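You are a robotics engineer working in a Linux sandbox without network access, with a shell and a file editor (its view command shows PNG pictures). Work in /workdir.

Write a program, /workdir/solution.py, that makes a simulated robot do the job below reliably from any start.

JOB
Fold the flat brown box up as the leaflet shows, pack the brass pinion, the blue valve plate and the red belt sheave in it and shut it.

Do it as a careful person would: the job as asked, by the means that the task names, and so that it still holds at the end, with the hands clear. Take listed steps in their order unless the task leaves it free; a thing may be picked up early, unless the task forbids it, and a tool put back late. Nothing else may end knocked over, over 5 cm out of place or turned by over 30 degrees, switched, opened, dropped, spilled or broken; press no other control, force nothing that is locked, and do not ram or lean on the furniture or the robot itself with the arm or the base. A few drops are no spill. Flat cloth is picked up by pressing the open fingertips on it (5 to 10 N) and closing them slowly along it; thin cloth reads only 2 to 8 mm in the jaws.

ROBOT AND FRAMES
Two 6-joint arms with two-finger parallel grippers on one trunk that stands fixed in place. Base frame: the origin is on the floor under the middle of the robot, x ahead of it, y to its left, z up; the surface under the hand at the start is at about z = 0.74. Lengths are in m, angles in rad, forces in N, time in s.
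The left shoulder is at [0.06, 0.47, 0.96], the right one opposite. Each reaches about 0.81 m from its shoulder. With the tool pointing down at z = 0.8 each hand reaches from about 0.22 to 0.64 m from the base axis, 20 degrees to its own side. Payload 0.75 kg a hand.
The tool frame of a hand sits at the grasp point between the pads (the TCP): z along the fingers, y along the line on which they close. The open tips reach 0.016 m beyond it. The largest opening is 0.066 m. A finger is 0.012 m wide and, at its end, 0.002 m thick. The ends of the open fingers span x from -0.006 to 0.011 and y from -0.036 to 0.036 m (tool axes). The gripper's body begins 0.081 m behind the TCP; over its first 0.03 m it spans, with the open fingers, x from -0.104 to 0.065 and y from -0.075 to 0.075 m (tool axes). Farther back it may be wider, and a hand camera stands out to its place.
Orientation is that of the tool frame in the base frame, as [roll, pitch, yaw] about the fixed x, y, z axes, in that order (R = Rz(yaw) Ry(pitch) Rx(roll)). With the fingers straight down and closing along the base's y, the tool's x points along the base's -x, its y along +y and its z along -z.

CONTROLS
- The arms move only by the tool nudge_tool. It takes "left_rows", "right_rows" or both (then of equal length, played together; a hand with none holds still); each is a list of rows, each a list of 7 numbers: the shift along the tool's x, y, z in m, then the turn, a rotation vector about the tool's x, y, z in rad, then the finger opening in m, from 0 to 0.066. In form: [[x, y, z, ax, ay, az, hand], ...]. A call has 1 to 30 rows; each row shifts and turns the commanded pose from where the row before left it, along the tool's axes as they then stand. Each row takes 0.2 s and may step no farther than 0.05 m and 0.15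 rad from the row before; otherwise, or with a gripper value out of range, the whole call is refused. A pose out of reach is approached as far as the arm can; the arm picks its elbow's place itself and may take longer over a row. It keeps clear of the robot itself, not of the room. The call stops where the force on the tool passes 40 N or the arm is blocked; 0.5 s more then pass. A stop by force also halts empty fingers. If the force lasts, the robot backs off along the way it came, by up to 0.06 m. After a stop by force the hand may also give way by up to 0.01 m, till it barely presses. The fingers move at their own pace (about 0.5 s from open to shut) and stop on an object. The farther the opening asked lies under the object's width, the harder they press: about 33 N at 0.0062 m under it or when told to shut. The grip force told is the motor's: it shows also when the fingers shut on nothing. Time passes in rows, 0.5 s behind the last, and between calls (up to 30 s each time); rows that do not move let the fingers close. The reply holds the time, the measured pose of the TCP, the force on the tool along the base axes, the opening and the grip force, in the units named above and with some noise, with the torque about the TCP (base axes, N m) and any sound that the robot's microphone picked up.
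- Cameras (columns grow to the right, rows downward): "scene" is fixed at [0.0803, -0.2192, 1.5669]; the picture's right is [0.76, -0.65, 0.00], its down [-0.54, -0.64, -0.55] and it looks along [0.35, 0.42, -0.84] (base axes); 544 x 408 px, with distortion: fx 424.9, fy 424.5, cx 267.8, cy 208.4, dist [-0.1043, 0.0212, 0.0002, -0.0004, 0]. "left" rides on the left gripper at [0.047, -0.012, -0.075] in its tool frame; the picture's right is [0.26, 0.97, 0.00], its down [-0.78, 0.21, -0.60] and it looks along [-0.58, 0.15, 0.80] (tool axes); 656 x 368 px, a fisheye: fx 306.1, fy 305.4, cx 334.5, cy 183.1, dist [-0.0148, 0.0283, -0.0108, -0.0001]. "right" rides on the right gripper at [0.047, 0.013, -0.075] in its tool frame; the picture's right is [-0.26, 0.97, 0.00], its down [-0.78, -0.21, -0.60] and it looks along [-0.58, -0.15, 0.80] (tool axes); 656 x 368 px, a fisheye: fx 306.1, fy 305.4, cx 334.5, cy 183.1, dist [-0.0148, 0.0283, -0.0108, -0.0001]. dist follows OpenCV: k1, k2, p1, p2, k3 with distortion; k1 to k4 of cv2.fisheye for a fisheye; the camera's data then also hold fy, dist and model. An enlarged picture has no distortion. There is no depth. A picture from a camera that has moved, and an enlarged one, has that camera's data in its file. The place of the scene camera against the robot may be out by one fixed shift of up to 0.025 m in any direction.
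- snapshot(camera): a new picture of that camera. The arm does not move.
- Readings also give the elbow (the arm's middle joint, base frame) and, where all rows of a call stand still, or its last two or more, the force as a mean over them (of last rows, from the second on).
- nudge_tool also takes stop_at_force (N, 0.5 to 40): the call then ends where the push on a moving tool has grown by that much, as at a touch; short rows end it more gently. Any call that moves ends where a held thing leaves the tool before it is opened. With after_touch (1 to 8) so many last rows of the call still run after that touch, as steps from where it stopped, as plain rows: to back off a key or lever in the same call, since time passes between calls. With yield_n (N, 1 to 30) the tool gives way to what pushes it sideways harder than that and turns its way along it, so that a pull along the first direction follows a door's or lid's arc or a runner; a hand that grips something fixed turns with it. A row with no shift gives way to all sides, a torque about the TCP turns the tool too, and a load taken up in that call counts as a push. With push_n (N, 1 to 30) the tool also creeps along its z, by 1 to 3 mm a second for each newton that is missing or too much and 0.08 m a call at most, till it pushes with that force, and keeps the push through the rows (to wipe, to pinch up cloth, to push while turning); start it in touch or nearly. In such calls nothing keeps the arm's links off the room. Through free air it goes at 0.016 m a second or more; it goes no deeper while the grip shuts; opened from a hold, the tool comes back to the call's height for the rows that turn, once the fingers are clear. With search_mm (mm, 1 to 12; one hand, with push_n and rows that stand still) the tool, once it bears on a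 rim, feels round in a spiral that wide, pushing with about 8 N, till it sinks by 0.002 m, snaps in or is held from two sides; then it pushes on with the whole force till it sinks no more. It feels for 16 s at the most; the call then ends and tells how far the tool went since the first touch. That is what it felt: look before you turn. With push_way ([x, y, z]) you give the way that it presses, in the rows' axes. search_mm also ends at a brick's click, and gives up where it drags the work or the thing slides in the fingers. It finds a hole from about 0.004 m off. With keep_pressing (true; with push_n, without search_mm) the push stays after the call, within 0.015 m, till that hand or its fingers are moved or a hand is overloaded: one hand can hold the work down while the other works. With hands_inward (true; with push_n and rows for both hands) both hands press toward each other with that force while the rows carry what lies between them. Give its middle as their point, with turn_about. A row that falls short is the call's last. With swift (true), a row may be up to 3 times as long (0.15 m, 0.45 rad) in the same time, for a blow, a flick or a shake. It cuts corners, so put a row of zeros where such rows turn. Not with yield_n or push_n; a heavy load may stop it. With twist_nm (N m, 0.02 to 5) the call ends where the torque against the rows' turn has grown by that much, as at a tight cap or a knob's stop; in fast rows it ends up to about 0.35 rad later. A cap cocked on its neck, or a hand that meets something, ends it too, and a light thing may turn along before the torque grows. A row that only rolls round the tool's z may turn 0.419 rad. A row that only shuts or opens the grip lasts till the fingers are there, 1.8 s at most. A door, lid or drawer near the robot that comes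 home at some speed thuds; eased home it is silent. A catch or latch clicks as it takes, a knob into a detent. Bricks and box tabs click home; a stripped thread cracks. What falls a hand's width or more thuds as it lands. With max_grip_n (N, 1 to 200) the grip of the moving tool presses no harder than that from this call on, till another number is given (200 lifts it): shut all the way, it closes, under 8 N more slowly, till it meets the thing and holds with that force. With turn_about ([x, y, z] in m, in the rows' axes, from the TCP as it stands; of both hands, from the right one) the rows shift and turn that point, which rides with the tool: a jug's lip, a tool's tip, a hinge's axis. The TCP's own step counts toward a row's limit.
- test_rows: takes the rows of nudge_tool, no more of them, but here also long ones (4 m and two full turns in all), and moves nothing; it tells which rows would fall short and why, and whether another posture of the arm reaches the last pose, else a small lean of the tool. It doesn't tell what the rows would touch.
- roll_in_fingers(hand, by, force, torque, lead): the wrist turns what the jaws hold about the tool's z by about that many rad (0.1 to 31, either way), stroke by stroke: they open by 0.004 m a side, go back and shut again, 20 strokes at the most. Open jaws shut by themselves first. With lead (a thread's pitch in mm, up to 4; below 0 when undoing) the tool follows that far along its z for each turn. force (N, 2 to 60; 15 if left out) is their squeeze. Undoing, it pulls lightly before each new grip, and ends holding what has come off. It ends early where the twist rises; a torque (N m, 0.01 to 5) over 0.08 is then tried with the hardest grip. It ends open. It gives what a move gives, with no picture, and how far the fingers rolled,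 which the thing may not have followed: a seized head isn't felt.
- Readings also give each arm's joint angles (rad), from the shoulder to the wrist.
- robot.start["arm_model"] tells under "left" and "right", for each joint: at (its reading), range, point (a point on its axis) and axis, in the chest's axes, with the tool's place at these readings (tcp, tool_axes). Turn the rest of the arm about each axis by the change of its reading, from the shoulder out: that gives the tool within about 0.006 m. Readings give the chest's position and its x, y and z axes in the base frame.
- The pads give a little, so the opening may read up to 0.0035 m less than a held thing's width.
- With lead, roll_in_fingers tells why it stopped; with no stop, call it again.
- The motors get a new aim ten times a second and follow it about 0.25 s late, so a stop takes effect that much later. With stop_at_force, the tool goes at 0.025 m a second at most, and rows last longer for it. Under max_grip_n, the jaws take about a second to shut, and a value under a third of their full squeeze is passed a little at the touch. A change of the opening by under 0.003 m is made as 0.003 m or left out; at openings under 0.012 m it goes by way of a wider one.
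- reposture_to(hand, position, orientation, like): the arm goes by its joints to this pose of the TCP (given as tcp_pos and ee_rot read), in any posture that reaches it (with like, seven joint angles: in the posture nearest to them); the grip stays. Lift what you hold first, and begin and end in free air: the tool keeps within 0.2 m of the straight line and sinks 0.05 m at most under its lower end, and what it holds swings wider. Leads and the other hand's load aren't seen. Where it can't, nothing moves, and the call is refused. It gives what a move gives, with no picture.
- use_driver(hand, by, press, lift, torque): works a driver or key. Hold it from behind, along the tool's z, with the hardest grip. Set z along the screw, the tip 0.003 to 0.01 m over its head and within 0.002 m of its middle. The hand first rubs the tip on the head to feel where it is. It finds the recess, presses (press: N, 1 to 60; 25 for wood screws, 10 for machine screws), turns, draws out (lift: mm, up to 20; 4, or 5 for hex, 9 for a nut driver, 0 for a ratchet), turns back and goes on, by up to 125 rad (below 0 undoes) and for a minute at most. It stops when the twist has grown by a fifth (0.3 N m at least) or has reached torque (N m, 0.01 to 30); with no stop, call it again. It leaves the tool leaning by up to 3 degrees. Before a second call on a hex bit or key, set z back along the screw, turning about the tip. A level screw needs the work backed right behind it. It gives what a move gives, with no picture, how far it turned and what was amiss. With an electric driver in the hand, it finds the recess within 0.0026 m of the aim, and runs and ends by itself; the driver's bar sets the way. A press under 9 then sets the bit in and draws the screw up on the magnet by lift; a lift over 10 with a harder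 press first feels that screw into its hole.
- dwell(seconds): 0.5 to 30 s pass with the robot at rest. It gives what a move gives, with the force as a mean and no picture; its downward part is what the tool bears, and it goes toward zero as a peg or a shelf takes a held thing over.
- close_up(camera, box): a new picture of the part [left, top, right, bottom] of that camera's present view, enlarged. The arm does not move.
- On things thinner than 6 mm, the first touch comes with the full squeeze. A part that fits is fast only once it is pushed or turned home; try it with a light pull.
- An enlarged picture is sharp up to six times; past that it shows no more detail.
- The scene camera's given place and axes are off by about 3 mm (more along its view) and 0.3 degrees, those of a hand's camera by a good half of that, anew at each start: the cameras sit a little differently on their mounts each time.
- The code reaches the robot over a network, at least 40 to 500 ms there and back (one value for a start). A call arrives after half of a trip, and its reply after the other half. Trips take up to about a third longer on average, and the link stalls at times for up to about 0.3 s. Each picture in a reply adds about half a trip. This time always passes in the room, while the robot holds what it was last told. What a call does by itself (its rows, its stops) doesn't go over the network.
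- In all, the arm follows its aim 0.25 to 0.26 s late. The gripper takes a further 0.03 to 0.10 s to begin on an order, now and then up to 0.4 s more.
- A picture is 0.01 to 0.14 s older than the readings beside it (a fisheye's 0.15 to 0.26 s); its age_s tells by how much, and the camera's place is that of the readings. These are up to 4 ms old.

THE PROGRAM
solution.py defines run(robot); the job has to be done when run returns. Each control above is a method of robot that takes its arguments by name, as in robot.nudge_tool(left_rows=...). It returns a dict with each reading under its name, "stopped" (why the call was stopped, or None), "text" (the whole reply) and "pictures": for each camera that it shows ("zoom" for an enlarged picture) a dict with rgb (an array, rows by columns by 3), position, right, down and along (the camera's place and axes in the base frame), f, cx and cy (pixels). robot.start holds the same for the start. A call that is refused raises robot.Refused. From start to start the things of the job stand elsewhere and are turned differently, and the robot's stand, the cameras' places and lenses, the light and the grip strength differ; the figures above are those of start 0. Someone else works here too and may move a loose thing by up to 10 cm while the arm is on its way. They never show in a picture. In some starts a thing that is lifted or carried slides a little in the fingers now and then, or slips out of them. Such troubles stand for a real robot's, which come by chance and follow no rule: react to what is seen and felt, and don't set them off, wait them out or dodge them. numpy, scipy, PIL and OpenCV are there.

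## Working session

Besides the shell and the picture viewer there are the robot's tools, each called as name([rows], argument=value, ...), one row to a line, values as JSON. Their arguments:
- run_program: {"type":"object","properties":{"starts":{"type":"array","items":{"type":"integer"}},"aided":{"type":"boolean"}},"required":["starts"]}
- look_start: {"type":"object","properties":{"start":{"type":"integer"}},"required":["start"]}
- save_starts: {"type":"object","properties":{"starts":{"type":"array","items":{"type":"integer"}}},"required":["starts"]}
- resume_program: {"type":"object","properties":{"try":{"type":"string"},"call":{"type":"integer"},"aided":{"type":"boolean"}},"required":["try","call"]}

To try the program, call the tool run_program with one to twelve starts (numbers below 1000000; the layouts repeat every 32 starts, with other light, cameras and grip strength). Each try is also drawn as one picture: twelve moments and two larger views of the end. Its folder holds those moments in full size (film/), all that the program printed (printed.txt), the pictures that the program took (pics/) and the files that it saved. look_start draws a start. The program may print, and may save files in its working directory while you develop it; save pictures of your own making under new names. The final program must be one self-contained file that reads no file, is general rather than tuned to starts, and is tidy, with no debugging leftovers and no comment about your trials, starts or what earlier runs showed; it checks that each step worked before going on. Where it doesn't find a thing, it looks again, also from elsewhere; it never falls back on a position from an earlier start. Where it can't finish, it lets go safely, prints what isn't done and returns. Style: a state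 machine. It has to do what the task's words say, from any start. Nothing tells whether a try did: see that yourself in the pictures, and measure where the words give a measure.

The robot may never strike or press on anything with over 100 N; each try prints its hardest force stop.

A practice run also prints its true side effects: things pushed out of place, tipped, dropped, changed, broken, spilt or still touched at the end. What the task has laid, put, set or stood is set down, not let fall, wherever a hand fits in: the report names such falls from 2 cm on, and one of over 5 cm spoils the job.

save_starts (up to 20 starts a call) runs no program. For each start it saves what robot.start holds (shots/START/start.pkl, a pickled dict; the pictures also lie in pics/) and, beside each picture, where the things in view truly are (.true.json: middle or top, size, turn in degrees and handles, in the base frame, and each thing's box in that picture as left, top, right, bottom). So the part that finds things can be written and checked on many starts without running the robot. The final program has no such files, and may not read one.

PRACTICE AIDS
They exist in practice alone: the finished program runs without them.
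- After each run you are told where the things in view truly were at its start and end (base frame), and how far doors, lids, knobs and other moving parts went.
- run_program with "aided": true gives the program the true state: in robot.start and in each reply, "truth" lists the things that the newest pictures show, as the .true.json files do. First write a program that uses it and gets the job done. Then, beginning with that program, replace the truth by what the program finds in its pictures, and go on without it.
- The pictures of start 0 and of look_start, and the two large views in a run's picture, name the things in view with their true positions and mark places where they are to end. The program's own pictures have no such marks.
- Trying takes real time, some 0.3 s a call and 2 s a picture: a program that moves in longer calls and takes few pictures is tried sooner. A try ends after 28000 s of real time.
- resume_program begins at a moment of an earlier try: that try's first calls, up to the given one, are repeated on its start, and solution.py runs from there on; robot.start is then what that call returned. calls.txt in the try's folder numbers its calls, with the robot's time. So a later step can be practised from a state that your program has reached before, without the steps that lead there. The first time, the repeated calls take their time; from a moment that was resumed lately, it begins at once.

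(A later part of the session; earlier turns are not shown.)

run_program(starts=[4,12,0,2,5,6,11,14,15], aided=true)

```text
start 4: the program ran to its end; ended at 590 s after 275 calls; force stops 0; side effects: none; picture: runs/091_start4/film.png
truly, at the start (base frame, m): flat brown box middle [0.392, 0.004, 0.741], turned -28.0 degrees; brass pinion middle [0.326, -0.302, 0.749], turned 19.0 degrees; flat brown box inside top [0.393, 0.006, 0.743], turned -28.0 degrees; blue valve plate middle [0.509, -0.22, 0.749], turned -106.0 degrees; red belt sheave middle [0.584, -0.29, 0.749], turned -176.0 degrees; flat brown box left side middle [0.292, 0.059, 0.741], turned to 0.0 degrees (shut 90.0, open 0.0); flat brown box front wall middle [0.345, -0.083, 0.741], turned to -0.0 degrees (shut 90.0, open 0.0); flat brown box wall top middle [0.333, -0.106, 0.741], turned to -0.0 degrees (shut 90.0, open 0.0); flat brown box left front ear middle [0.244, -0.031, 0.741], turned to -0.0 degrees (shut 90.0, open 0.0); flat brown box back wall middle [0.44, 0.091, 0.741], turned to -0.0 degrees (shut 90.0, open 0.0); flat brown box inner wall middle [0.321, -0.128, 0.741], turned to 0.0 degrees (shut 90.0, open 0.0); flat brown box left back ear middle [0.339, 0.145, 0.741], turned to 0.0 degrees (shut 90.0, open 0.0); flat brown box right side middle [0.493, -0.05, 0.741], turned to 0.0 degrees (shut 90.0, open 0.0); flat brown box right front ear middle [0.444, -0.14, 0.741], turned to -0.0 degrees (shut 90.0, open 0.0); flat brown box right back ear middle [0.54, 0.037, 0.741], turned to 0.0 degrees (shut 90.0, open 0.0); flat brown box lid middle [0.485, 0.174, 0.741], turned to 0.0 degrees (shut 90.0, open 0.0)
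truly, at the end (base frame, m): flat brown box wall top middle [0.387, -0.084, 0.787], turned to 86.4 degrees (shut 90.0, open 0.0); flat brown box front wall middle [0.386, -0.087, 0.764], turned to 89.3 degrees (shut 90.0, open 0.0); flat brown box inner wall middle [0.387, -0.08, 0.765], turned to 92.7 degrees (shut 90.0, open 0.0); flat brown box lid flap middle [0.387, -0.075, 0.768], turned to 86.5 degrees (shut 90.0, open 0.0); flat brown box lid middle [0.387, -0.003, 0.786], turned to 93.0 degrees (shut 90.0, open 0.0); flat brown box left lid wing middle [0.301, -0.006, 0.769], turned to 94.1 degrees (shut 90.0, open 0.0); flat brown box left side middle [0.295, -0.01, 0.764], turned to 89.2 degrees (shut 90.0, open 0.0); flat brown box right side middle [0.478, -0.011, 0.764], turned to 90.6 degrees (shut 90.0, open 0.0); flat brown box back wall middle [0.387, 0.067, 0.764], turned to 87.2 degrees (shut 90.0, open 0.0); flat brown box left back ear middle [0.321, 0.064, 0.764], turned to 89.3 degrees (shut 90.0, open 0.0)
truly, parts that move: flat brown box left side turns from 90 (shut) to 0 (open) degrees: 0 at the start, 0 to 148.8 on the way, 89.2 at the end; flat brown box front wall turns from 90 (shut) to 0 (open) degrees: -0 at the start, -0 to 90.5 on the way, 89.3 at the end; flat brown box wall top turns from 90 (shut) to 0 (open) degrees: -0 at the start, -0.1 to 89.4 on the way, 86.4 at the end; flat brown box left front ear turns from 90 (shut) to 0 (open) degrees: -0 at the start, -36.5 to 162.8 on the way, 89.6 at the end; flat brown box back wall turns from 90 (shut) to 0 (open) degrees: -0 at the start, -0.3 to 90.5 on the way, 87.2 at the end; flat brown box inner wall turns from 90 (shut) to 0 (open) degrees: 0 at the start, 0 to 108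 on the way, 92.7 at the end; flat brown box left back ear turns from 90 (shut) to 0 (open) degrees: 0 at the start, -36.5 to 159.9 on the way, 89.3 at the end; flat brown box right side turns from 90 (shut) to 0 (open) degrees: 0 at the start, 0 to 154.1 on the way, 90.6 at the end
The box is folded, packed and shut.
fS=91 nS=89 fFE=90 nFE=90 fBE=90 nBE=89 FW=89 WT=86 IW=93 BW=87 L=93 fW=93 nW=94 FL=86 real 1637

start 12: the program ran to its end; ended at 685 s after 295 calls; force stops 0; side effects: none; picture: runs/091_start12/film.png
truly, at the start (base frame, m): flat brown box middle [0.333, 0.156, 0.741], turned 19.0 degrees; brass pinion middle [0.524, -0.181, 0.749], turned 52.0 degrees; flat brown box inside top [0.333, 0.158, 0.743], turned 19.0 degrees; blue valve plate middle [0.301, -0.077, 0.749], turned -106.0 degrees; red belt sheave middle [0.434, -0.18, 0.749], turned 169.0 degrees; flat brown box front wall middle [0.366, 0.063, 0.741], turned to -0.0 degrees (shut 90.0, open 0.0); flat brown box wall top middle [0.375, 0.038, 0.741], turned to -0.0 degrees (shut 90.0, open 0.0); flat brown box inner wall middle [0.383, 0.014, 0.741], turned to 0.0 degrees (shut 90.0, open 0.0); flat brown box left front ear middle [0.259, 0.023, 0.741], turned to -0.0 degrees (shut 90.0, open 0.0); flat brown box left side middle [0.226, 0.119, 0.741], turned to 0.0 degrees (shut 90.0, open 0.0); flat brown box right front ear middle [0.475, 0.098, 0.741], turned to -0.0 degrees (shut 90.0, open 0.0); flat brown box right side middle [0.441, 0.194, 0.741], turned to 0.0 degrees (shut 90.0, open 0.0); flat brown box back wall middle [0.3, 0.25, 0.741], turned to -0.0 degrees (shut 90.0, open 0.0); flat brown box left back ear middle [0.193, 0.212,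 0.741], turned to 0.0 degrees (shut 90.0, open 0.0); flat brown box right back ear middle [0.408, 0.287, 0.741], turned to 0.0 degrees (shut 90.0, open 0.0); flat brown box lid middle [0.269, 0.339, 0.741], turned to -0.0 degrees (shut 90.0, open 0.0)
truly, at the end (base frame, m): flat brown box middle [0.387, -0.011, 0.741], turned 0.0 degrees; flat brown box inside top [0.387, -0.009, 0.743], turned 0.0 degrees; flat brown box wall top middle [0.387, -0.084, 0.787], turned to 90.1 degrees (shut 90.0, open 0.0); flat brown box front wall middle [0.387, -0.087, 0.764], turned to 89.4 degrees (shut 90.0, open 0.0); flat brown box lid flap middle [0.387, -0.076, 0.768], turned to 86.5 degrees (shut 90.0, open 0.0); flat brown box inner wall middle [0.387, -0.08, 0.764], turned to 89.0 degrees (shut 90.0, open 0.0); flat brown box lid middle [0.387, -0.004, 0.786], turned to 93.0 degrees (shut 90.0, open 0.0); flat brown box left lid wing middle [0.302, -0.006, 0.769], turned to 96.9 degrees (shut 90.0, open 0.0); flat brown box left side middle [0.296, -0.011, 0.764], turned to 90.7 degrees (shut 90.0, open 0.0); flat brown box right side middle [0.478, -0.011, 0.764], turned to 91.6 degrees (shut 90.0, open 0.0); flat brown box back wall middle [0.387, 0.067, 0.764], turned to 87.2 degrees (shut 90.0, open 0.0); leaflet middle [0.709, 0.272, 0.873], turned -86.0 degrees
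truly, parts that move: flat brown box front wall turns from 90 (shut) to 0 (open) degrees: -0 at the start, -0 to 90.6 on the way, 89.4 at the end; flat brown box wall top turns from 90 (shut) to 0 (open) degrees: -0 at the start, -0.1 to 98 on the way, 90.1 at the end; flat brown box inner wall turns from 90 (shut) to 0 (open) degrees: 0 at the start, -0.9 to 108.4 on the way, 89 at the end; flat brown box left front ear turns from 90 (shut) to 0 (open) degrees: -0 at the start, -47.5 to 158.8 on the way, 89.6 at the end; flat brown box left side turns from 90 (shut) to 0 (open) degrees: 0 at the start, 0 to 151.6 on the way, 90.7 at the end; flat brown box right front ear turns from 90 (shut) to 0 (open) degrees: -0 at the start, -42.3 to 161.5 on the way, 89.6 at the end; flat brown box right side turns from 90 (shut) to 0 (open) degrees: 0 at the start, 0 to 150.6 on the way, 91.6 at the end; flat brown box back wall turns from 90 (shut) to 0 (open) degrees: -0 at the start, -0.1 to 90.5 on the way, 87.2 at the end
The box is folded, packed and shut.
fS=92 nS=91 fFE=90 nFE=90 fBE=94 nBE=89 FW=89 WT=90 IW=89 BW=87 L=93 fW=95 nW=97 FL=86 real 1819

start 0: the program ran to its end; ended at 797 s after 357 calls; force stops 0; side effects: none; picture: runs/091_start0/film.png
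truly, at the start (base frame, m): flat brown box middle [0.436, 0.18, 0.741], turned 21.0 degrees; brass pinion middle [0.35, -0.041, 0.749], turned -85.0 degrees; flat brown box inside top [0.436, 0.182, 0.743], turned 21.0 degrees; blue valve plate middle [0.382, -0.143, 0.749], turned -67.0 degrees; red belt sheave middle [0.464, -0.098, 0.749], turned -1.0 degrees; flat brown box left side middle [0.33, 0.139, 0.741], turned to 0.0 degrees (shut 90.0, open 0.0); flat brown box left back ear middle [0.294, 0.231, 0.741], turned to 0.0 degrees (shut 90.0, open 0.0); flat brown box left front ear middle [0.366, 0.044, 0.741], turned to -0.0 degrees (shut 90.0, open 0.0); flat brown box back wall middle [0.401, 0.273, 0.741], turned to -0.0 degrees (shut 90.0, open 0.0); flat brown box front wall middle [0.472, 0.087, 0.741], turned to -0.0 degrees (shut 90.0, open 0.0); flat brown box wall top middle [0.481, 0.063, 0.741], turned to -0.0 degrees (shut 90.0, open 0.0); flat brown box left lid wing middle [0.269, 0.326, 0.741], turned to 0.0 degrees (shut 90.0, open 0.0); flat brown box inner wall middle [0.49, 0.039, 0.741], turned to 0.0 degrees (shut 90.0, open 0.0); flat brown box lid middle [0.367, 0.36, 0.741], turned to 0.0 degrees (shut 90.0, open 0.0); flat brown box right side middle [0.543, 0.221, 0.741], turned to 0.0 degrees (shut 90.0, open 0.0); flat brown box right back ear middle [0.507, 0.313, 0.741], turned to 0.0 degrees (shut 90.0, open 0.0)
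truly, at the end (base frame, m): flat brown box middle [0.393, -0.01, 0.741], turned 1.0 degrees; brass pinion middle [0.358, -0.039, 0.752], turned -51.0 degrees; flat brown box inside top [0.393, -0.009, 0.743], turned 1.0 degrees; blue valve plate middle [0.426, -0.01, 0.752], turned -89.0 degrees; red belt sheave middle [0.359, 0.019, 0.752], turned 48.0 degrees; flat brown box lid flap middle [0.39, 0.24, 0.83], turned to 52.8 degrees (shut 90.0, open 0.0); flat brown box wall top middle [0.394, -0.084, 0.787], turned to 87.0 degrees (shut 90.0, open 0.0); flat brown box front wall middle [0.394, -0.087, 0.764], turned to 89.4 degrees (shut 90.0, open 0.0); flat brown box inner wall middle [0.394, -0.08, 0.765], turned to 92.1 degrees (shut 90.0, open 0.0); flat brown box lid middle [0.39, 0.174, 0.778], turned to 25.7 degrees (shut 90.0, open 0.0); flat brown box left lid wing middle [0.304, 0.168, 0.794], turned to 93.0 degrees (shut 90.0, open 0.0); flat brown box right lid wing middle [0.476, 0.17, 0.794], turned to 95.5 degrees (shut 90.0, open 0.0); flat brown box left side middle [0.301, -0.012, 0.764], turned to 89.2 degrees (shut 90.0, open 0.0); flat brown box right side middle [0.484, -0.009, 0.764], turned to 91.5 degrees (shut 90.0, open 0.0); flat brown box back wall middle [0.392, 0.089, 0.743], turned to 2.7 degrees (shut 90.0, open 0.0); flat brown box left back ear middle [0.326, 0.062, 0.764], turned to 89.8 degrees (shut 90.0, open 0.0)
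truly, parts that move: flat brown box left side turns from 90 (shut) to 0 (open) degrees: 0 at the start, 0 to 149.3 on the way, 89.2 at the end; flat brown box left back ear turns from 90 (shut) to 0 (open) degrees: 0 at the start, -38.4 to 160.9 on the way, 89.8 at the end; flat brown box left front ear turns from 90 (shut) to 0 (open) degrees: -0 at the start, -38.5 to 163.6 on the way, 89.6 at the end; flat brown box back wall turns from 90 (shut) to 0 (open) degrees: -0 at the start, -0 to 12.1 on the way, 2.7 at the end; flat brown box front wall turns from 90 (shut) to 0 (open) degrees: -0 at the start, -0 to 90.6 on the way, 89.4 at the end; flat brown box wall top turns from 90 (shut) to 0 (open) degrees: -0 at the start, -0.1 to 89.7 on the way, 87 at the end; flat brown box left lid wing turns from 90 (shut) to 0 (open) degrees: 0 at the start, 0 to 161.1 on the way, 93 at the end; flat brown box inner wall turns from 90 (shut) to 0 (open) degrees: 0 at the start, 0 to 107.7 on the way, 92.1 at the end
Trying to shut the lid: the lid did not stay down
Trying to shut the lid: the lid did not stay down
Trying to shut the lid: the lid did not stay down
Trying to shut the lid: the lid did not stay down
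Not done: shut the lid
fS=92 nS=89 fFE=90 nFE=90 fBE=92 nBE=90 FW=89 WT=87 IW=92 BW=3 L=26 fW=96 nW=93 FL=53 real 2092

start 2: the program ran to its end; ended at 735 s after 289 calls; force stops 0; side effects: none; picture: runs/091_start2/film.png
truly, at the start (base frame, m): flat brown box middle [0.41, 0.209, 0.741], turned 17.0 degrees; brass pinion middle [0.513, -0.178, 0.749], turned -158.0 degrees; flat brown box inside top [0.409, 0.21, 0.743], turned 17.0 degrees; blue valve plate middle [0.365, -0.1, 0.749], turned 62.0 degrees; red belt sheave middle [0.365, -0.229, 0.749], turned 7.0 degrees; flat brown box left front ear middle [0.33, 0.078, 0.741], turned to -0.0 degrees (shut 90.0, open 0.0); flat brown box left side middle [0.3, 0.175, 0.741], turned to 0.0 degrees (shut 90.0, open 0.0); flat brown box front wall middle [0.438, 0.114, 0.741], turned to -0.0 degrees (shut 90.0, open 0.0); flat brown box wall top middle [0.446, 0.089, 0.741], turned to -0.0 degrees (shut 90.0, open 0.0); flat brown box inner wall middle [0.453, 0.064, 0.741], turned to 0.0 degrees (shut 90.0, open 0.0); flat brown box left back ear middle [0.272, 0.27, 0.741], turned to 0.0 degrees (shut 90.0, open 0.0); flat brown box back wall middle [0.381, 0.303, 0.741], turned to -0.0 degrees (shut 90.0, open 0.0); flat brown box right front ear middle [0.548, 0.144, 0.741], turned to -0.0 degrees (shut 90.0, open 0.0); flat brown box right side middle [0.519, 0.242, 0.741], turned to 0.0 degrees (shut 90.0, open 0.0); flat brown box left lid wing middle [0.253, 0.366, 0.741], turned to 0.0 degrees (shut 90.0, open 0.0); flat brown box right back ear middle [0.49, 0.336, 0.741], turned to 0.0 degrees (shut 90.0, open 0.0)
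truly, at the end (base frame, m): flat brown box middle [0.395, -0.015, 0.741], turned 0.0 degrees; flat brown box wall top middle [0.395, -0.088, 0.787], turned to 90.0 degrees (shut 90.0, open 0.0); flat brown box front wall middle [0.395, -0.092, 0.764], turned to 89.3 degrees (shut 90.0, open 0.0); flat brown box inner wall middle [0.395, -0.085, 0.764], turned to 89.2 degrees (shut 90.0, open 0.0); flat brown box lid flap middle [0.395, -0.08, 0.767], turned to 86.4 degrees (shut 90.0, open 0.0); flat brown box lid middle [0.395, -0.008, 0.786], turned to 93.1 degrees (shut 90.0, open 0.0); flat brown box left lid wing middle [0.309, -0.01, 0.769], turned to 94.4 degrees (shut 90.0, open 0.0); flat brown box left side middle [0.303, -0.015, 0.764], turned to 90.2 degrees (shut 90.0, open 0.0); flat brown box right side middle [0.486, -0.015, 0.764], turned to 91.3 degrees (shut 90.0, open 0.0); flat brown box back wall middle [0.395, 0.063, 0.764], turned to 87.2 degrees (shut 90.0, open 0.0); flat brown box left back ear middle [0.329, 0.059, 0.764], turned to 89.4 degrees (shut 90.0, open 0.0)
truly, parts that move: flat brown box left front ear turns from 90 (shut) to 0 (open) degrees: -0 at the start, -40.1 to 155.8 on the way, 89.6 at the end; flat brown box left side turns from 90 (shut) to 0 (open) degrees: 0 at the start, 0 to 149.6 on the way, 90.2 at the end; flat brown box front wall turns from 90 (shut) to 0 (open) degrees: -0 at the start, -0 to 90.5 on the way, 89.3 at the end; flat brown box wall top turns from 90 (shut) to 0 (open) degrees: -0 at the start, -0.1 to 97.8 on the way, 90 at the end; flat brown box inner wall turns from 90 (shut) to 0 (open) degrees: 0 at the start, 0 to 99.9 on the way, 89.2 at the end; flat brown box left back ear turns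 from 90 (shut) to 0 (open) degrees: 0 at the start, -40.1 to 161.8 on the way, 89.4 at the end; flat brown box back wall turns from 90 (shut) to 0 (open) degrees: -0 at the start, -0 to 90.6 on the way, 87.2 at the end; flat brown box right front ear turns from 90 (shut) to 0 (open) degrees: -0 at the start, -35.8 to 157.3 on the way, 89.6 at the end
The box is folded, packed and shut.
fS=91 nS=90 fFE=90 nFE=90 fBE=89 nBE=89 FW=89 WT=90 IW=89 BW=87 L=93 fW=96 nW=94 FL=86 real 1885

start 5: the program ran to its end; ended at 556 s after 270 calls; force stops 0; side effects: sb box left dust is still touched; picture: runs/091_start5/film.png
truly, at the start (base frame, m): flat brown box middle [0.503, 0.198, 0.741], turned 3.0 degrees; brass pinion middle [0.339, -0.046, 0.749], turned -150.0 degrees; flat brown box inside top [0.503, 0.2, 0.743], turned 3.0 degrees; blue valve plate middle [0.48, -0.083, 0.749], turned -146.0 degrees; red belt sheave middle [0.397, -0.179, 0.749], turned -103.0 degrees; flat brown box left front ear middle [0.394, 0.091, 0.741], turned to -0.0 degrees (shut 90.0, open 0.0); flat brown box left side middle [0.389, 0.193, 0.741], turned to 0.0 degrees (shut 90.0, open 0.0); flat brown box inner wall middle [0.51, 0.048, 0.741], turned to 0.0 degrees (shut 90.0, open 0.0); flat brown box wall top middle [0.509, 0.073, 0.741], turned to -0.0 degrees (shut 90.0, open 0.0); flat brown box left back ear middle [0.384, 0.292, 0.741], turned to 0.0 degrees (shut 90.0, open 0.0); flat brown box front wall middle [0.507, 0.099, 0.741], turned to -0.0 degrees (shut 90.0, open 0.0); flat brown box back wall middle [0.498, 0.298, 0.741], turned to -0.0 degrees (shut 90.0, open 0.0); flat brown box left lid wing middle [0.389, 0.389, 0.741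], turned to 0.0 degrees (shut 90.0, open 0.0)
truly, at the end (base frame, m): flat brown box middle [0.354, -0.132, 0.77], turned 20.0 degrees; brass pinion middle [0.334, -0.313, 0.749], turned -177.0 degrees; flat brown box inside top [0.353, -0.13, 0.771], turned 20.0 degrees; blue valve plate middle [0.493, -0.235, 0.749], turned -153.0 degrees; red belt sheave middle [0.394, -0.236, 0.749], turned -109.0 degrees; flat brown box wall top middle [0.372, -0.18, 0.84], turned to 86.8 degrees (shut 90.0, open 0.0); flat brown box front wall middle [0.376, -0.191, 0.82], turned to 89.4 degrees (shut 90.0, open 0.0); flat brown box inner wall middle [0.374, -0.184, 0.818], turned to 92.3 degrees (shut 90.0, open 0.0); flat brown box left side middle [0.265, -0.156, 0.791], turned to 89.6 degrees (shut 90.0, open 0.0); flat brown box right side middle [0.437, -0.092, 0.791], turned to 91.3 degrees (shut 90.0, open 0.0); flat brown box left back ear middle [0.266, -0.083, 0.764], turned to 89.8 degrees (shut 90.0, open 0.0); flat brown box right back ear middle [0.389, -0.038, 0.763], turned to 90.6 degrees (shut 90.0, open 0.0); flat brown box back wall middle [0.322, -0.044, 0.742], turned to 22.6 degrees (shut 90.0, open 0.0); flat brown box lid flap middle [0.259, 0.124, 0.779], turned to 0.9 degrees (shut 90.0, open 0.0); flat brown box right lid wing middle [0.386, 0.081, 0.759], turned to 0.0 degrees (shut 90.0, open 0.0); flat brown box lid middle [0.289, 0.042, 0.758], turned to 12.5 degrees (shut 90.0, open 0.0)
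truly, parts that move: flat brown box left front ear turns from 90 (shut) to 0 (open) degrees: -0 at the start, -40.2 to 163.5 on the way, 89.6 at the end; flat brown box left side turns from 90 (shut) to 0 (open) degrees: 0 at the start, 0 to 149.8 on the way, 89.6 at the end; flat brown box inner wall turns from 90 (shut) to 0 (open) degrees: 0 at the start, 0 to 102.4 on the way, 92.3 at the end; flat brown box wall top turns from 90 (shut) to 0 (open) degrees: -0 at the start, -0.1 to 92.7 on the way, 86.8 at the end; flat brown box left back ear turns from 90 (shut) to 0 (open) degrees: 0 at the start, -40.2 to 161.9 on the way, 89.8 at the end; flat brown box front wall turns from 90 (shut) to 0 (open) degrees: -0 at the start, -0 to 90.5 on the way, 89.4 at the end; flat brown box back wall turns from 90 (shut) to 0 (open) degrees: -0 at the start, -0.3 to 22.6 on the way, 22.6 at the end; flat brown box left lid wing turns from 90 (shut) to 0 (open) degrees: 0 at the start, 0 to 0.1 on the way, 0.1 at the end
Trying to pack the three parts: the brass pinion is not to be seen
Trying to pack the three parts: the brass pinion is not to be seen
Trying to pack the three parts: the brass pinion is not to be seen
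Trying to pack the three parts: the brass pinion is not to be seen
Not done: pack the three parts, fold the lid's far wing, fold the lid's near wing, fold the lid's flap, shut the lid
fS=91 nS=90 fFE=90 nFE=90 fBE=91 nBE=90 FW=89 WT=87 IW=92 BW=23 L=12 fW=0 nW=0 FL=1 real 1423

start 6: the program ran to its end; ended at 655 s after 311 calls; force stops 0; side effects: none; picture: runs/091_start6/film.png
truly, at the start (base frame, m): flat brown box middle [0.382, 0.317, 0.741], turned 2.0 degrees; brass pinion middle [0.418, 0.002, 0.749], turned 59.0 degrees; flat brown box inside top [0.382, 0.319, 0.743], turned 2.0 degrees; blue valve plate middle [0.515, 0.026, 0.749], turned 59.0 degrees; red belt sheave middle [0.465, -0.183, 0.749], turned -172.0 degrees; flat brown box right side middle [0.497, 0.321, 0.741], turned to 0.0 degrees (shut 90.0, open 0.0); flat brown box back wall middle [0.379, 0.417, 0.741], turned to -0.0 degrees (shut 90.0, open 0.0); flat brown box inner wall middle [0.388, 0.167, 0.741], turned to 0.0 degrees (shut 90.0, open 0.0); flat brown box right back ear middle [0.493, 0.42, 0.741], turned to 0.0 degrees (shut 90.0, open 0.0); flat brown box front wall middle [0.386, 0.218, 0.741], turned to -0.0 degrees (shut 90.0, open 0.0); flat brown box right front ear middle [0.5, 0.22, 0.741], turned to -0.0 degrees (shut 90.0, open 0.0); flat brown box wall top middle [0.387, 0.192, 0.741], turned to -0.0 degrees (shut 90.0, open 0.0); flat brown box left side middle [0.268, 0.313, 0.741], turned to 0.0 degrees (shut 90.0, open 0.0); flat brown box left back ear middle [0.265, 0.412, 0.741], turned to 0.0 degrees (shut 90.0, open 0.0); flat brown box lid middle [0.376, 0.511, 0.741], turned to 0.0 degrees (shut 90.0, open 0.0);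 flat brown box left front ear middle [0.272, 0.212, 0.741], turned to -0.0 degrees (shut 90.0, open 0.0)
truly, at the end (base frame, m): flat brown box middle [0.396, -0.016, 0.741], turned -1.0 degrees; flat brown box wall top middle [0.395, -0.09, 0.787], turned to 87.3 degrees (shut 90.0, open 0.0); flat brown box front wall middle [0.395, -0.093, 0.764], turned to 89.3 degrees (shut 90.0, open 0.0); flat brown box lid flap middle [0.395, -0.081, 0.768], turned to 86.6 degrees (shut 90.0, open 0.0); flat brown box inner wall middle [0.395, -0.086, 0.765], turned to 91.8 degrees (shut 90.0, open 0.0); flat brown box lid middle [0.396, -0.009, 0.786], turned to 92.9 degrees (shut 90.0, open 0.0); flat brown box left lid wing middle [0.311, -0.01, 0.769], turned to 94.6 degrees (shut 90.0, open 0.0); flat brown box left side middle [0.305, -0.014, 0.764], turned to 90.0 degrees (shut 90.0, open 0.0); flat brown box right side middle [0.488, -0.018, 0.764], turned to 89.1 degrees (shut 90.0, open 0.0); flat brown box back wall middle [0.398, 0.062, 0.764], turned to 87.2 degrees (shut 90.0, open 0.0); leaflet middle [0.757, 0.265, 0.873], turned -78.0 degrees
truly, parts that move: flat brown box right side turns from 90 (shut) to 0 (open) degrees: 0 at the start, 0 to 150.5 on the way, 89.1 at the end; flat brown box back wall turns from 90 (shut) to 0 (open) degrees: -0 at the start, -0.2 to 90.5 on the way, 87.2 at the end; flat brown box inner wall turns from 90 (shut) to 0 (open) degrees: 0 at the start, -0.6 to 109.3 on the way, 91.8 at the end; flat brown box right back ear turns from 90 (shut) to 0 (open) degrees: 0 at the start, -41.8 to 155.3 on the way, 90.3 at the end; flat brown box front wall turns from 90 (shut) to 0 (open) degrees: -0 at the start, -0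 to 90.6 on the way, 89.3 at the end; flat brown box right front ear turns from 90 (shut) to 0 (open) degrees: -0 at the start, -41.9 to 160.9 on the way, 89.6 at the end; flat brown box wall top turns from 90 (shut) to 0 (open) degrees: -0 at the start, -0.1 to 89.6 on the way, 87.3 at the end; flat brown box left side turns from 90 (shut) to 0 (open) degrees: 0 at the start, 0 to 151.4 on the way, 90 at the end
The box is folded, packed and shut.
fS=89 nS=90 fFE=90 nFE=90 fBE=90 nBE=89 FW=89 WT=87 IW=92 BW=87 L=93 fW=94 nW=95 FL=87 real 1759

start 11: the program ran to its end; ended at 668 s after 294 calls; force stops 0; side effects: none; picture: runs/091_start11/film.png
truly, at the start (base frame, m): flat brown box middle [0.371, 0.237, 0.741], turned -39.0 degrees; brass pinion middle [0.511, -0.174, 0.749], turned 161.0 degrees; flat brown box inside top [0.372, 0.239, 0.743], turned -39.0 degrees; blue valve plate middle [0.48, -0.252, 0.749], turned -8.0 degrees; red belt sheave middle [0.47, -0.067, 0.749], turned -22.0 degrees; flat brown box front wall middle [0.308, 0.161, 0.741], turned to -0.0 degrees (shut 90.0, open 0.0); flat brown box right side middle [0.459, 0.165, 0.741], turned to 0.0 degrees (shut 90.0, open 0.0); flat brown box wall top middle [0.291, 0.141, 0.741], turned to -0.0 degrees (shut 90.0, open 0.0); flat brown box right front ear middle [0.394, 0.086, 0.741], turned to -0.0 degrees (shut 90.0, open 0.0); flat brown box inner wall middle [0.275, 0.121, 0.741], turned to 0.0 degrees (shut 90.0, open 0.0); flat brown box back wall middle [0.434, 0.314, 0.741], turned to -0.0 degrees (shut 90.0, open 0.0); flat brown box right back ear middle [0.521, 0.241, 0.741], turned to 0.0 degrees (shut 90.0, open 0.0); flat brown box left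 side middle [0.282, 0.31, 0.741], turned to 0.0 degrees (shut 90.0, open 0.0); flat brown box left front ear middle [0.218, 0.231, 0.741], turned to -0.0 degrees (shut 90.0, open 0.0); flat brown box left back ear middle [0.345, 0.386, 0.741], turned to 0.0 degrees (shut 90.0, open 0.0); flat brown box lid middle [0.493, 0.387, 0.741], turned to 0.0 degrees (shut 90.0, open 0.0)
truly, at the end (base frame, m): flat brown box wall top middle [0.396, -0.084, 0.787], turned to 89.6 degrees (shut 90.0, open 0.0); flat brown box front wall middle [0.396, -0.088, 0.764], turned to 89.3 degrees (shut 90.0, open 0.0); flat brown box inner wall middle [0.396, -0.08, 0.764], turned to 89.5 degrees (shut 90.0, open 0.0); flat brown box lid flap middle [0.396, -0.076, 0.768], turned to 86.4 degrees (shut 90.0, open 0.0); flat brown box lid middle [0.396, -0.004, 0.786], turned to 93.0 degrees (shut 90.0, open 0.0); flat brown box left lid wing middle [0.31, -0.006, 0.769], turned to 94.6 degrees (shut 90.0, open 0.0); flat brown box left side middle [0.304, -0.01, 0.764], turned to 90.0 degrees (shut 90.0, open 0.0); flat brown box right side middle [0.487, -0.011, 0.764], turned to 91.1 degrees (shut 90.0, open 0.0); flat brown box back wall middle [0.396, 0.067, 0.764], turned to 87.2 degrees (shut 90.0, open 0.0); flat brown box left back ear middle [0.33, 0.063, 0.764], turned to 89.4 degrees (shut 90.0, open 0.0); leaflet middle [0.75, 0.194, 0.873], turned -86.0 degrees
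truly, parts that move: flat brown box front wall turns from 90 (shut) to 0 (open) degrees: -0 at the start, -0 to 90.6 on the way, 89.3 at the end; flat brown box right side turns from 90 (shut) to 0 (open) degrees: 0 at the start, 0 to 149 on the way, 91.1 at the end; flat brown box wall top turns from 90 (shut) to 0 (open) degrees: -0 at the start, -0.1 to 98 on the way, 89.6 at the end; flat brown box right front ear turns from 90 (shut) to 0 (open) degrees: -0 at the start, -35.8 to 151.6 on the way, 89.6 at the end; flat brown box inner wall turns from 90 (shut) to 0 (open) degrees: 0 at the start, -0.1 to 108.1 on the way, 89.5 at the end; flat brown box back wall turns from 90 (shut) to 0 (open) degrees: -0 at the start, -0 to 90.5 on the way, 87.2 at the end; flat brown box right back ear turns from 90 (shut) to 0 (open) degrees: 0 at the start, -35.8 to 156.8 on the way, 89.4 at the end; flat brown box left side turns from 90 (shut) to 0 (open) degrees: 0 at the start, 0 to 149.8 on the way, 90 at the end
The box is folded, packed and shut.
fS=91 nS=90 fFE=90 nFE=90 fBE=89 nBE=89 FW=89 WT=90 IW=90 BW=87 L=93 fW=96 nW=95 FL=86 real 1787

start 14: the program ran to its end; ended at 724 s after 292 calls; force stops 0; side effects: none; picture: runs/091_start14/film.png
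truly, at the start (base frame, m): flat brown box middle [0.419, 0.017, 0.741], turned -7.0 degrees; brass pinion middle [0.292, -0.276, 0.749], turned -168.0 degrees; flat brown box inside top [0.419, 0.019, 0.743], turned -7.0 degrees; blue valve plate middle [0.323, -0.189, 0.749], turned 29.0 degrees; red belt sheave middle [0.602, -0.138, 0.749], turned -168.0 degrees; flat brown box left back ear middle [0.319, 0.13, 0.741], turned to 0.0 degrees (shut 90.0, open 0.0); flat brown box left side middle [0.306, 0.032, 0.741], turned to 0.0 degrees (shut 90.0, open 0.0); flat brown box back wall middle [0.432, 0.116, 0.741], turned to -0.0 degrees (shut 90.0, open 0.0); flat brown box left lid wing middle [0.341, 0.225, 0.741], turned to 0.0 degrees (shut 90.0, open 0.0); flat brown box lid middle [0.444, 0.209, 0.741], turned to 0.0 degrees (shut 90.0, open 0.0); flat brown box left front ear middle [0.292, -0.069, 0.741], turned to -0.0 degrees (shut 90.0, open 0.0); flat brown box inner wall middle [0.399, -0.132, 0.741], turned to 0.0 degrees (shut 90.0, open 0.0); flat brown box front wall middle [0.406, -0.081, 0.741], turned to -0.0 degrees (shut 90.0, open 0.0); flat brown box right back ear middle [0.545, 0.1, 0.741], turned to 0.0 degrees (shut 90.0, open 0.0); flat brown box wall top middle [0.402, -0.107, 0.741], turned to -0.0 degrees (shut 90.0, open 0.0); flat brown box right side middle [0.532, 0.002, 0.741], turned to 0.0 degrees (shut 90.0, open 0.0)
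truly, at the end (base frame, m): flat brown box wall top middle [0.399, -0.091, 0.787], turned to 89.5 degrees (shut 90.0, open 0.0); flat brown box front wall middle [0.399, -0.094, 0.764], turned to 89.3 degrees (shut 90.0, open 0.0); flat brown box inner wall middle [0.399, -0.087, 0.764], turned to 89.6 degrees (shut 90.0, open 0.0); flat brown box lid flap middle [0.399, -0.083, 0.767], turned to 86.3 degrees (shut 90.0, open 0.0); flat brown box lid middle [0.4, -0.01, 0.786], turned to 93.2 degrees (shut 90.0, open 0.0); flat brown box left lid wing middle [0.315, -0.012, 0.769], turned to 94.2 degrees (shut 90.0, open 0.0); flat brown box left side middle [0.309, -0.016, 0.764], turned to 89.4 degrees (shut 90.0, open 0.0); flat brown box right side middle [0.492, -0.019, 0.764], turned to 89.4 degrees (shut 90.0, open 0.0); flat brown box back wall middle [0.401, 0.06, 0.764], turned to 87.2 degrees (shut 90.0, open 0.0); leaflet middle [0.74, 0.137, 0.873], turned -74.0 degrees
truly, parts that move: flat brown box left back ear turns from 90 (shut) to 0 (open) degrees: 0 at the start, -39.1 to 160.4 on the way, 89.4 at the end; flat brown box left side turns from 90 (shut) to 0 (open) degrees: 0 at the start, 0 to 149.4 on the way, 89.4 at the end; flat brown box back wall turns from 90 (shut) to 0 (open) degrees: -0 at the start, -0.1 to 90.5 on the way, 87.2 at the end; flat brown box left lid wing turns from 90 (shut) to 0 (open) degrees: 0 at the start, 0 to 164.1 on the way, 94.2 at the end; flat brown box lid turns from 90 (shut) to 0 (open) degrees: 0 at the start, -0.1 to 93.2 on the way, 93.2 at the end; flat brown box left front ear turns from 90 (shut) to 0 (open) degrees: -0 at the start, -39.1 to 162.7 on the way, 89.6 at the end; flat brown box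 inner wall turns from 90 (shut) to 0 (open) degrees: 0 at the start, 0 to 108.3 on the way, 89.6 at the end; flat brown box front wall turns from 90 (shut) to 0 (open) degrees: -0 at the start, -0 to 90.7 on the way, 89.3 at the end
The box is folded, packed and shut.
fS=89 nS=89 fFE=90 nFE=90 fBE=89 nBE=89 FW=89 WT=90 IW=90 BW=87 L=93 fW=94 nW=94 FL=86 real 1889

start 15: the program ran to its end; ended at 719 s after 299 calls; force stops 0; side effects: none; picture: runs/091_start15/film.png
truly, at the start (base frame, m): flat brown box middle [0.432, 0.074, 0.741], turned -27.0 degrees; brass pinion middle [0.322, -0.188, 0.749], turned -113.0 degrees; flat brown box inside top [0.433, 0.076, 0.743], turned -27.0 degrees; blue valve plate middle [0.276, -0.271, 0.749], turned -174.0 degrees; red belt sheave middle [0.426, -0.275, 0.749], turned 143.0 degrees; flat brown box left side middle [0.331, 0.127, 0.741], turned to 0.0 degrees (shut 90.0, open 0.0); flat brown box left front ear middle [0.284, 0.037, 0.741], turned to -0.0 degrees (shut 90.0, open 0.0); flat brown box front wall middle [0.386, -0.014, 0.741], turned to -0.0 degrees (shut 90.0, open 0.0); flat brown box wall top middle [0.374, -0.037, 0.741], turned to -0.0 degrees (shut 90.0, open 0.0); flat brown box left back ear middle [0.376, 0.214, 0.741], turned to 0.0 degrees (shut 90.0, open 0.0); flat brown box inner wall middle [0.363, -0.059, 0.741], turned to 0.0 degrees (shut 90.0, open 0.0); flat brown box back wall middle [0.478, 0.162, 0.741], turned to -0.0 degrees (shut 90.0, open 0.0); flat brown box right side middle [0.533, 0.022, 0.741], turned to 0.0 degrees (shut 90.0, open 0.0); flat brown box right front ear middle [0.486, -0.069, 0.741], turned to -0.0 degrees (shut 90.0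, open 0.0); flat brown box left lid wing middle [0.43, 0.296, 0.741], turned to 0.0 degrees (shut 90.0, open 0.0); flat brown box right back ear middle [0.579, 0.109, 0.741], turned to 0.0 degrees (shut 90.0, open 0.0)
truly, at the end (base frame, m): flat brown box middle [0.4, -0.015, 0.741], turned -1.0 degrees; flat brown box wall top middle [0.399, -0.089, 0.787], turned to 85.3 degrees (shut 90.0, open 0.0); flat brown box front wall middle [0.399, -0.092, 0.764], turned to 89.4 degrees (shut 90.0, open 0.0); flat brown box inner wall middle [0.399, -0.085, 0.765], turned to 93.8 degrees (shut 90.0, open 0.0); flat brown box lid flap middle [0.399, -0.08, 0.768], turned to 86.5 degrees (shut 90.0, open 0.0); flat brown box lid middle [0.4, -0.008, 0.786], turned to 93.0 degrees (shut 90.0, open 0.0); flat brown box left lid wing middle [0.315, -0.01, 0.769], turned to 95.6 degrees (shut 90.0, open 0.0); flat brown box left side middle [0.308, -0.014, 0.764], turned to 89.4 degrees (shut 90.0, open 0.0); flat brown box right side middle [0.491, -0.016, 0.764], turned to 91.5 degrees (shut 90.0, open 0.0); flat brown box back wall middle [0.401, 0.063, 0.764], turned to 87.2 degrees (shut 90.0, open 0.0); flat brown box left back ear middle [0.334, 0.059, 0.764], turned to 89.3 degrees (shut 90.0, open 0.0)
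truly, parts that move: flat brown box left side turns from 90 (shut) to 0 (open) degrees: 0 at the start, 0 to 148.6 on the way, 89.4 at the end; flat brown box left front ear turns from 90 (shut) to 0 (open) degrees: -0 at the start, -36.1 to 164.9 on the way, 89.6 at the end; flat brown box front wall turns from 90 (shut) to 0 (open) degrees: -0 at the start, -0 to 90.3 on the way, 89.4 at the end; flat brown box wall top turns from 90 (shut) to 0 (open) degrees: -0 at the start, -0.1 to 87.4 on the way, 85.3 at the end; flat brown box left back ear turns from 90 (shut) to 0 (open) degrees: 0 at the start, -36 to 162 on the way, 89.3 at the end; flat brown box inner wall turns from 90 (shut) to 0 (open) degrees: 0 at the start, 0 to 110.9 on the way, 93.8 at the end; flat brown box back wall turns from 90 (shut) to 0 (open) degrees: -0 at the start, -0.2 to 90.6 on the way, 87.2 at the end; flat brown box right side turns from 90 (shut) to 0 (open) degrees: 0 at the start, 0 to 153.8 on the way, 91.5 at the end
The box is folded, packed and shut.
fS=92 nS=89 fFE=90 nFE=90 fBE=93 nBE=89 FW=89 WT=85 IW=94 BW=87 L=93 fW=97 nW=96 FL=86 real 1872
```

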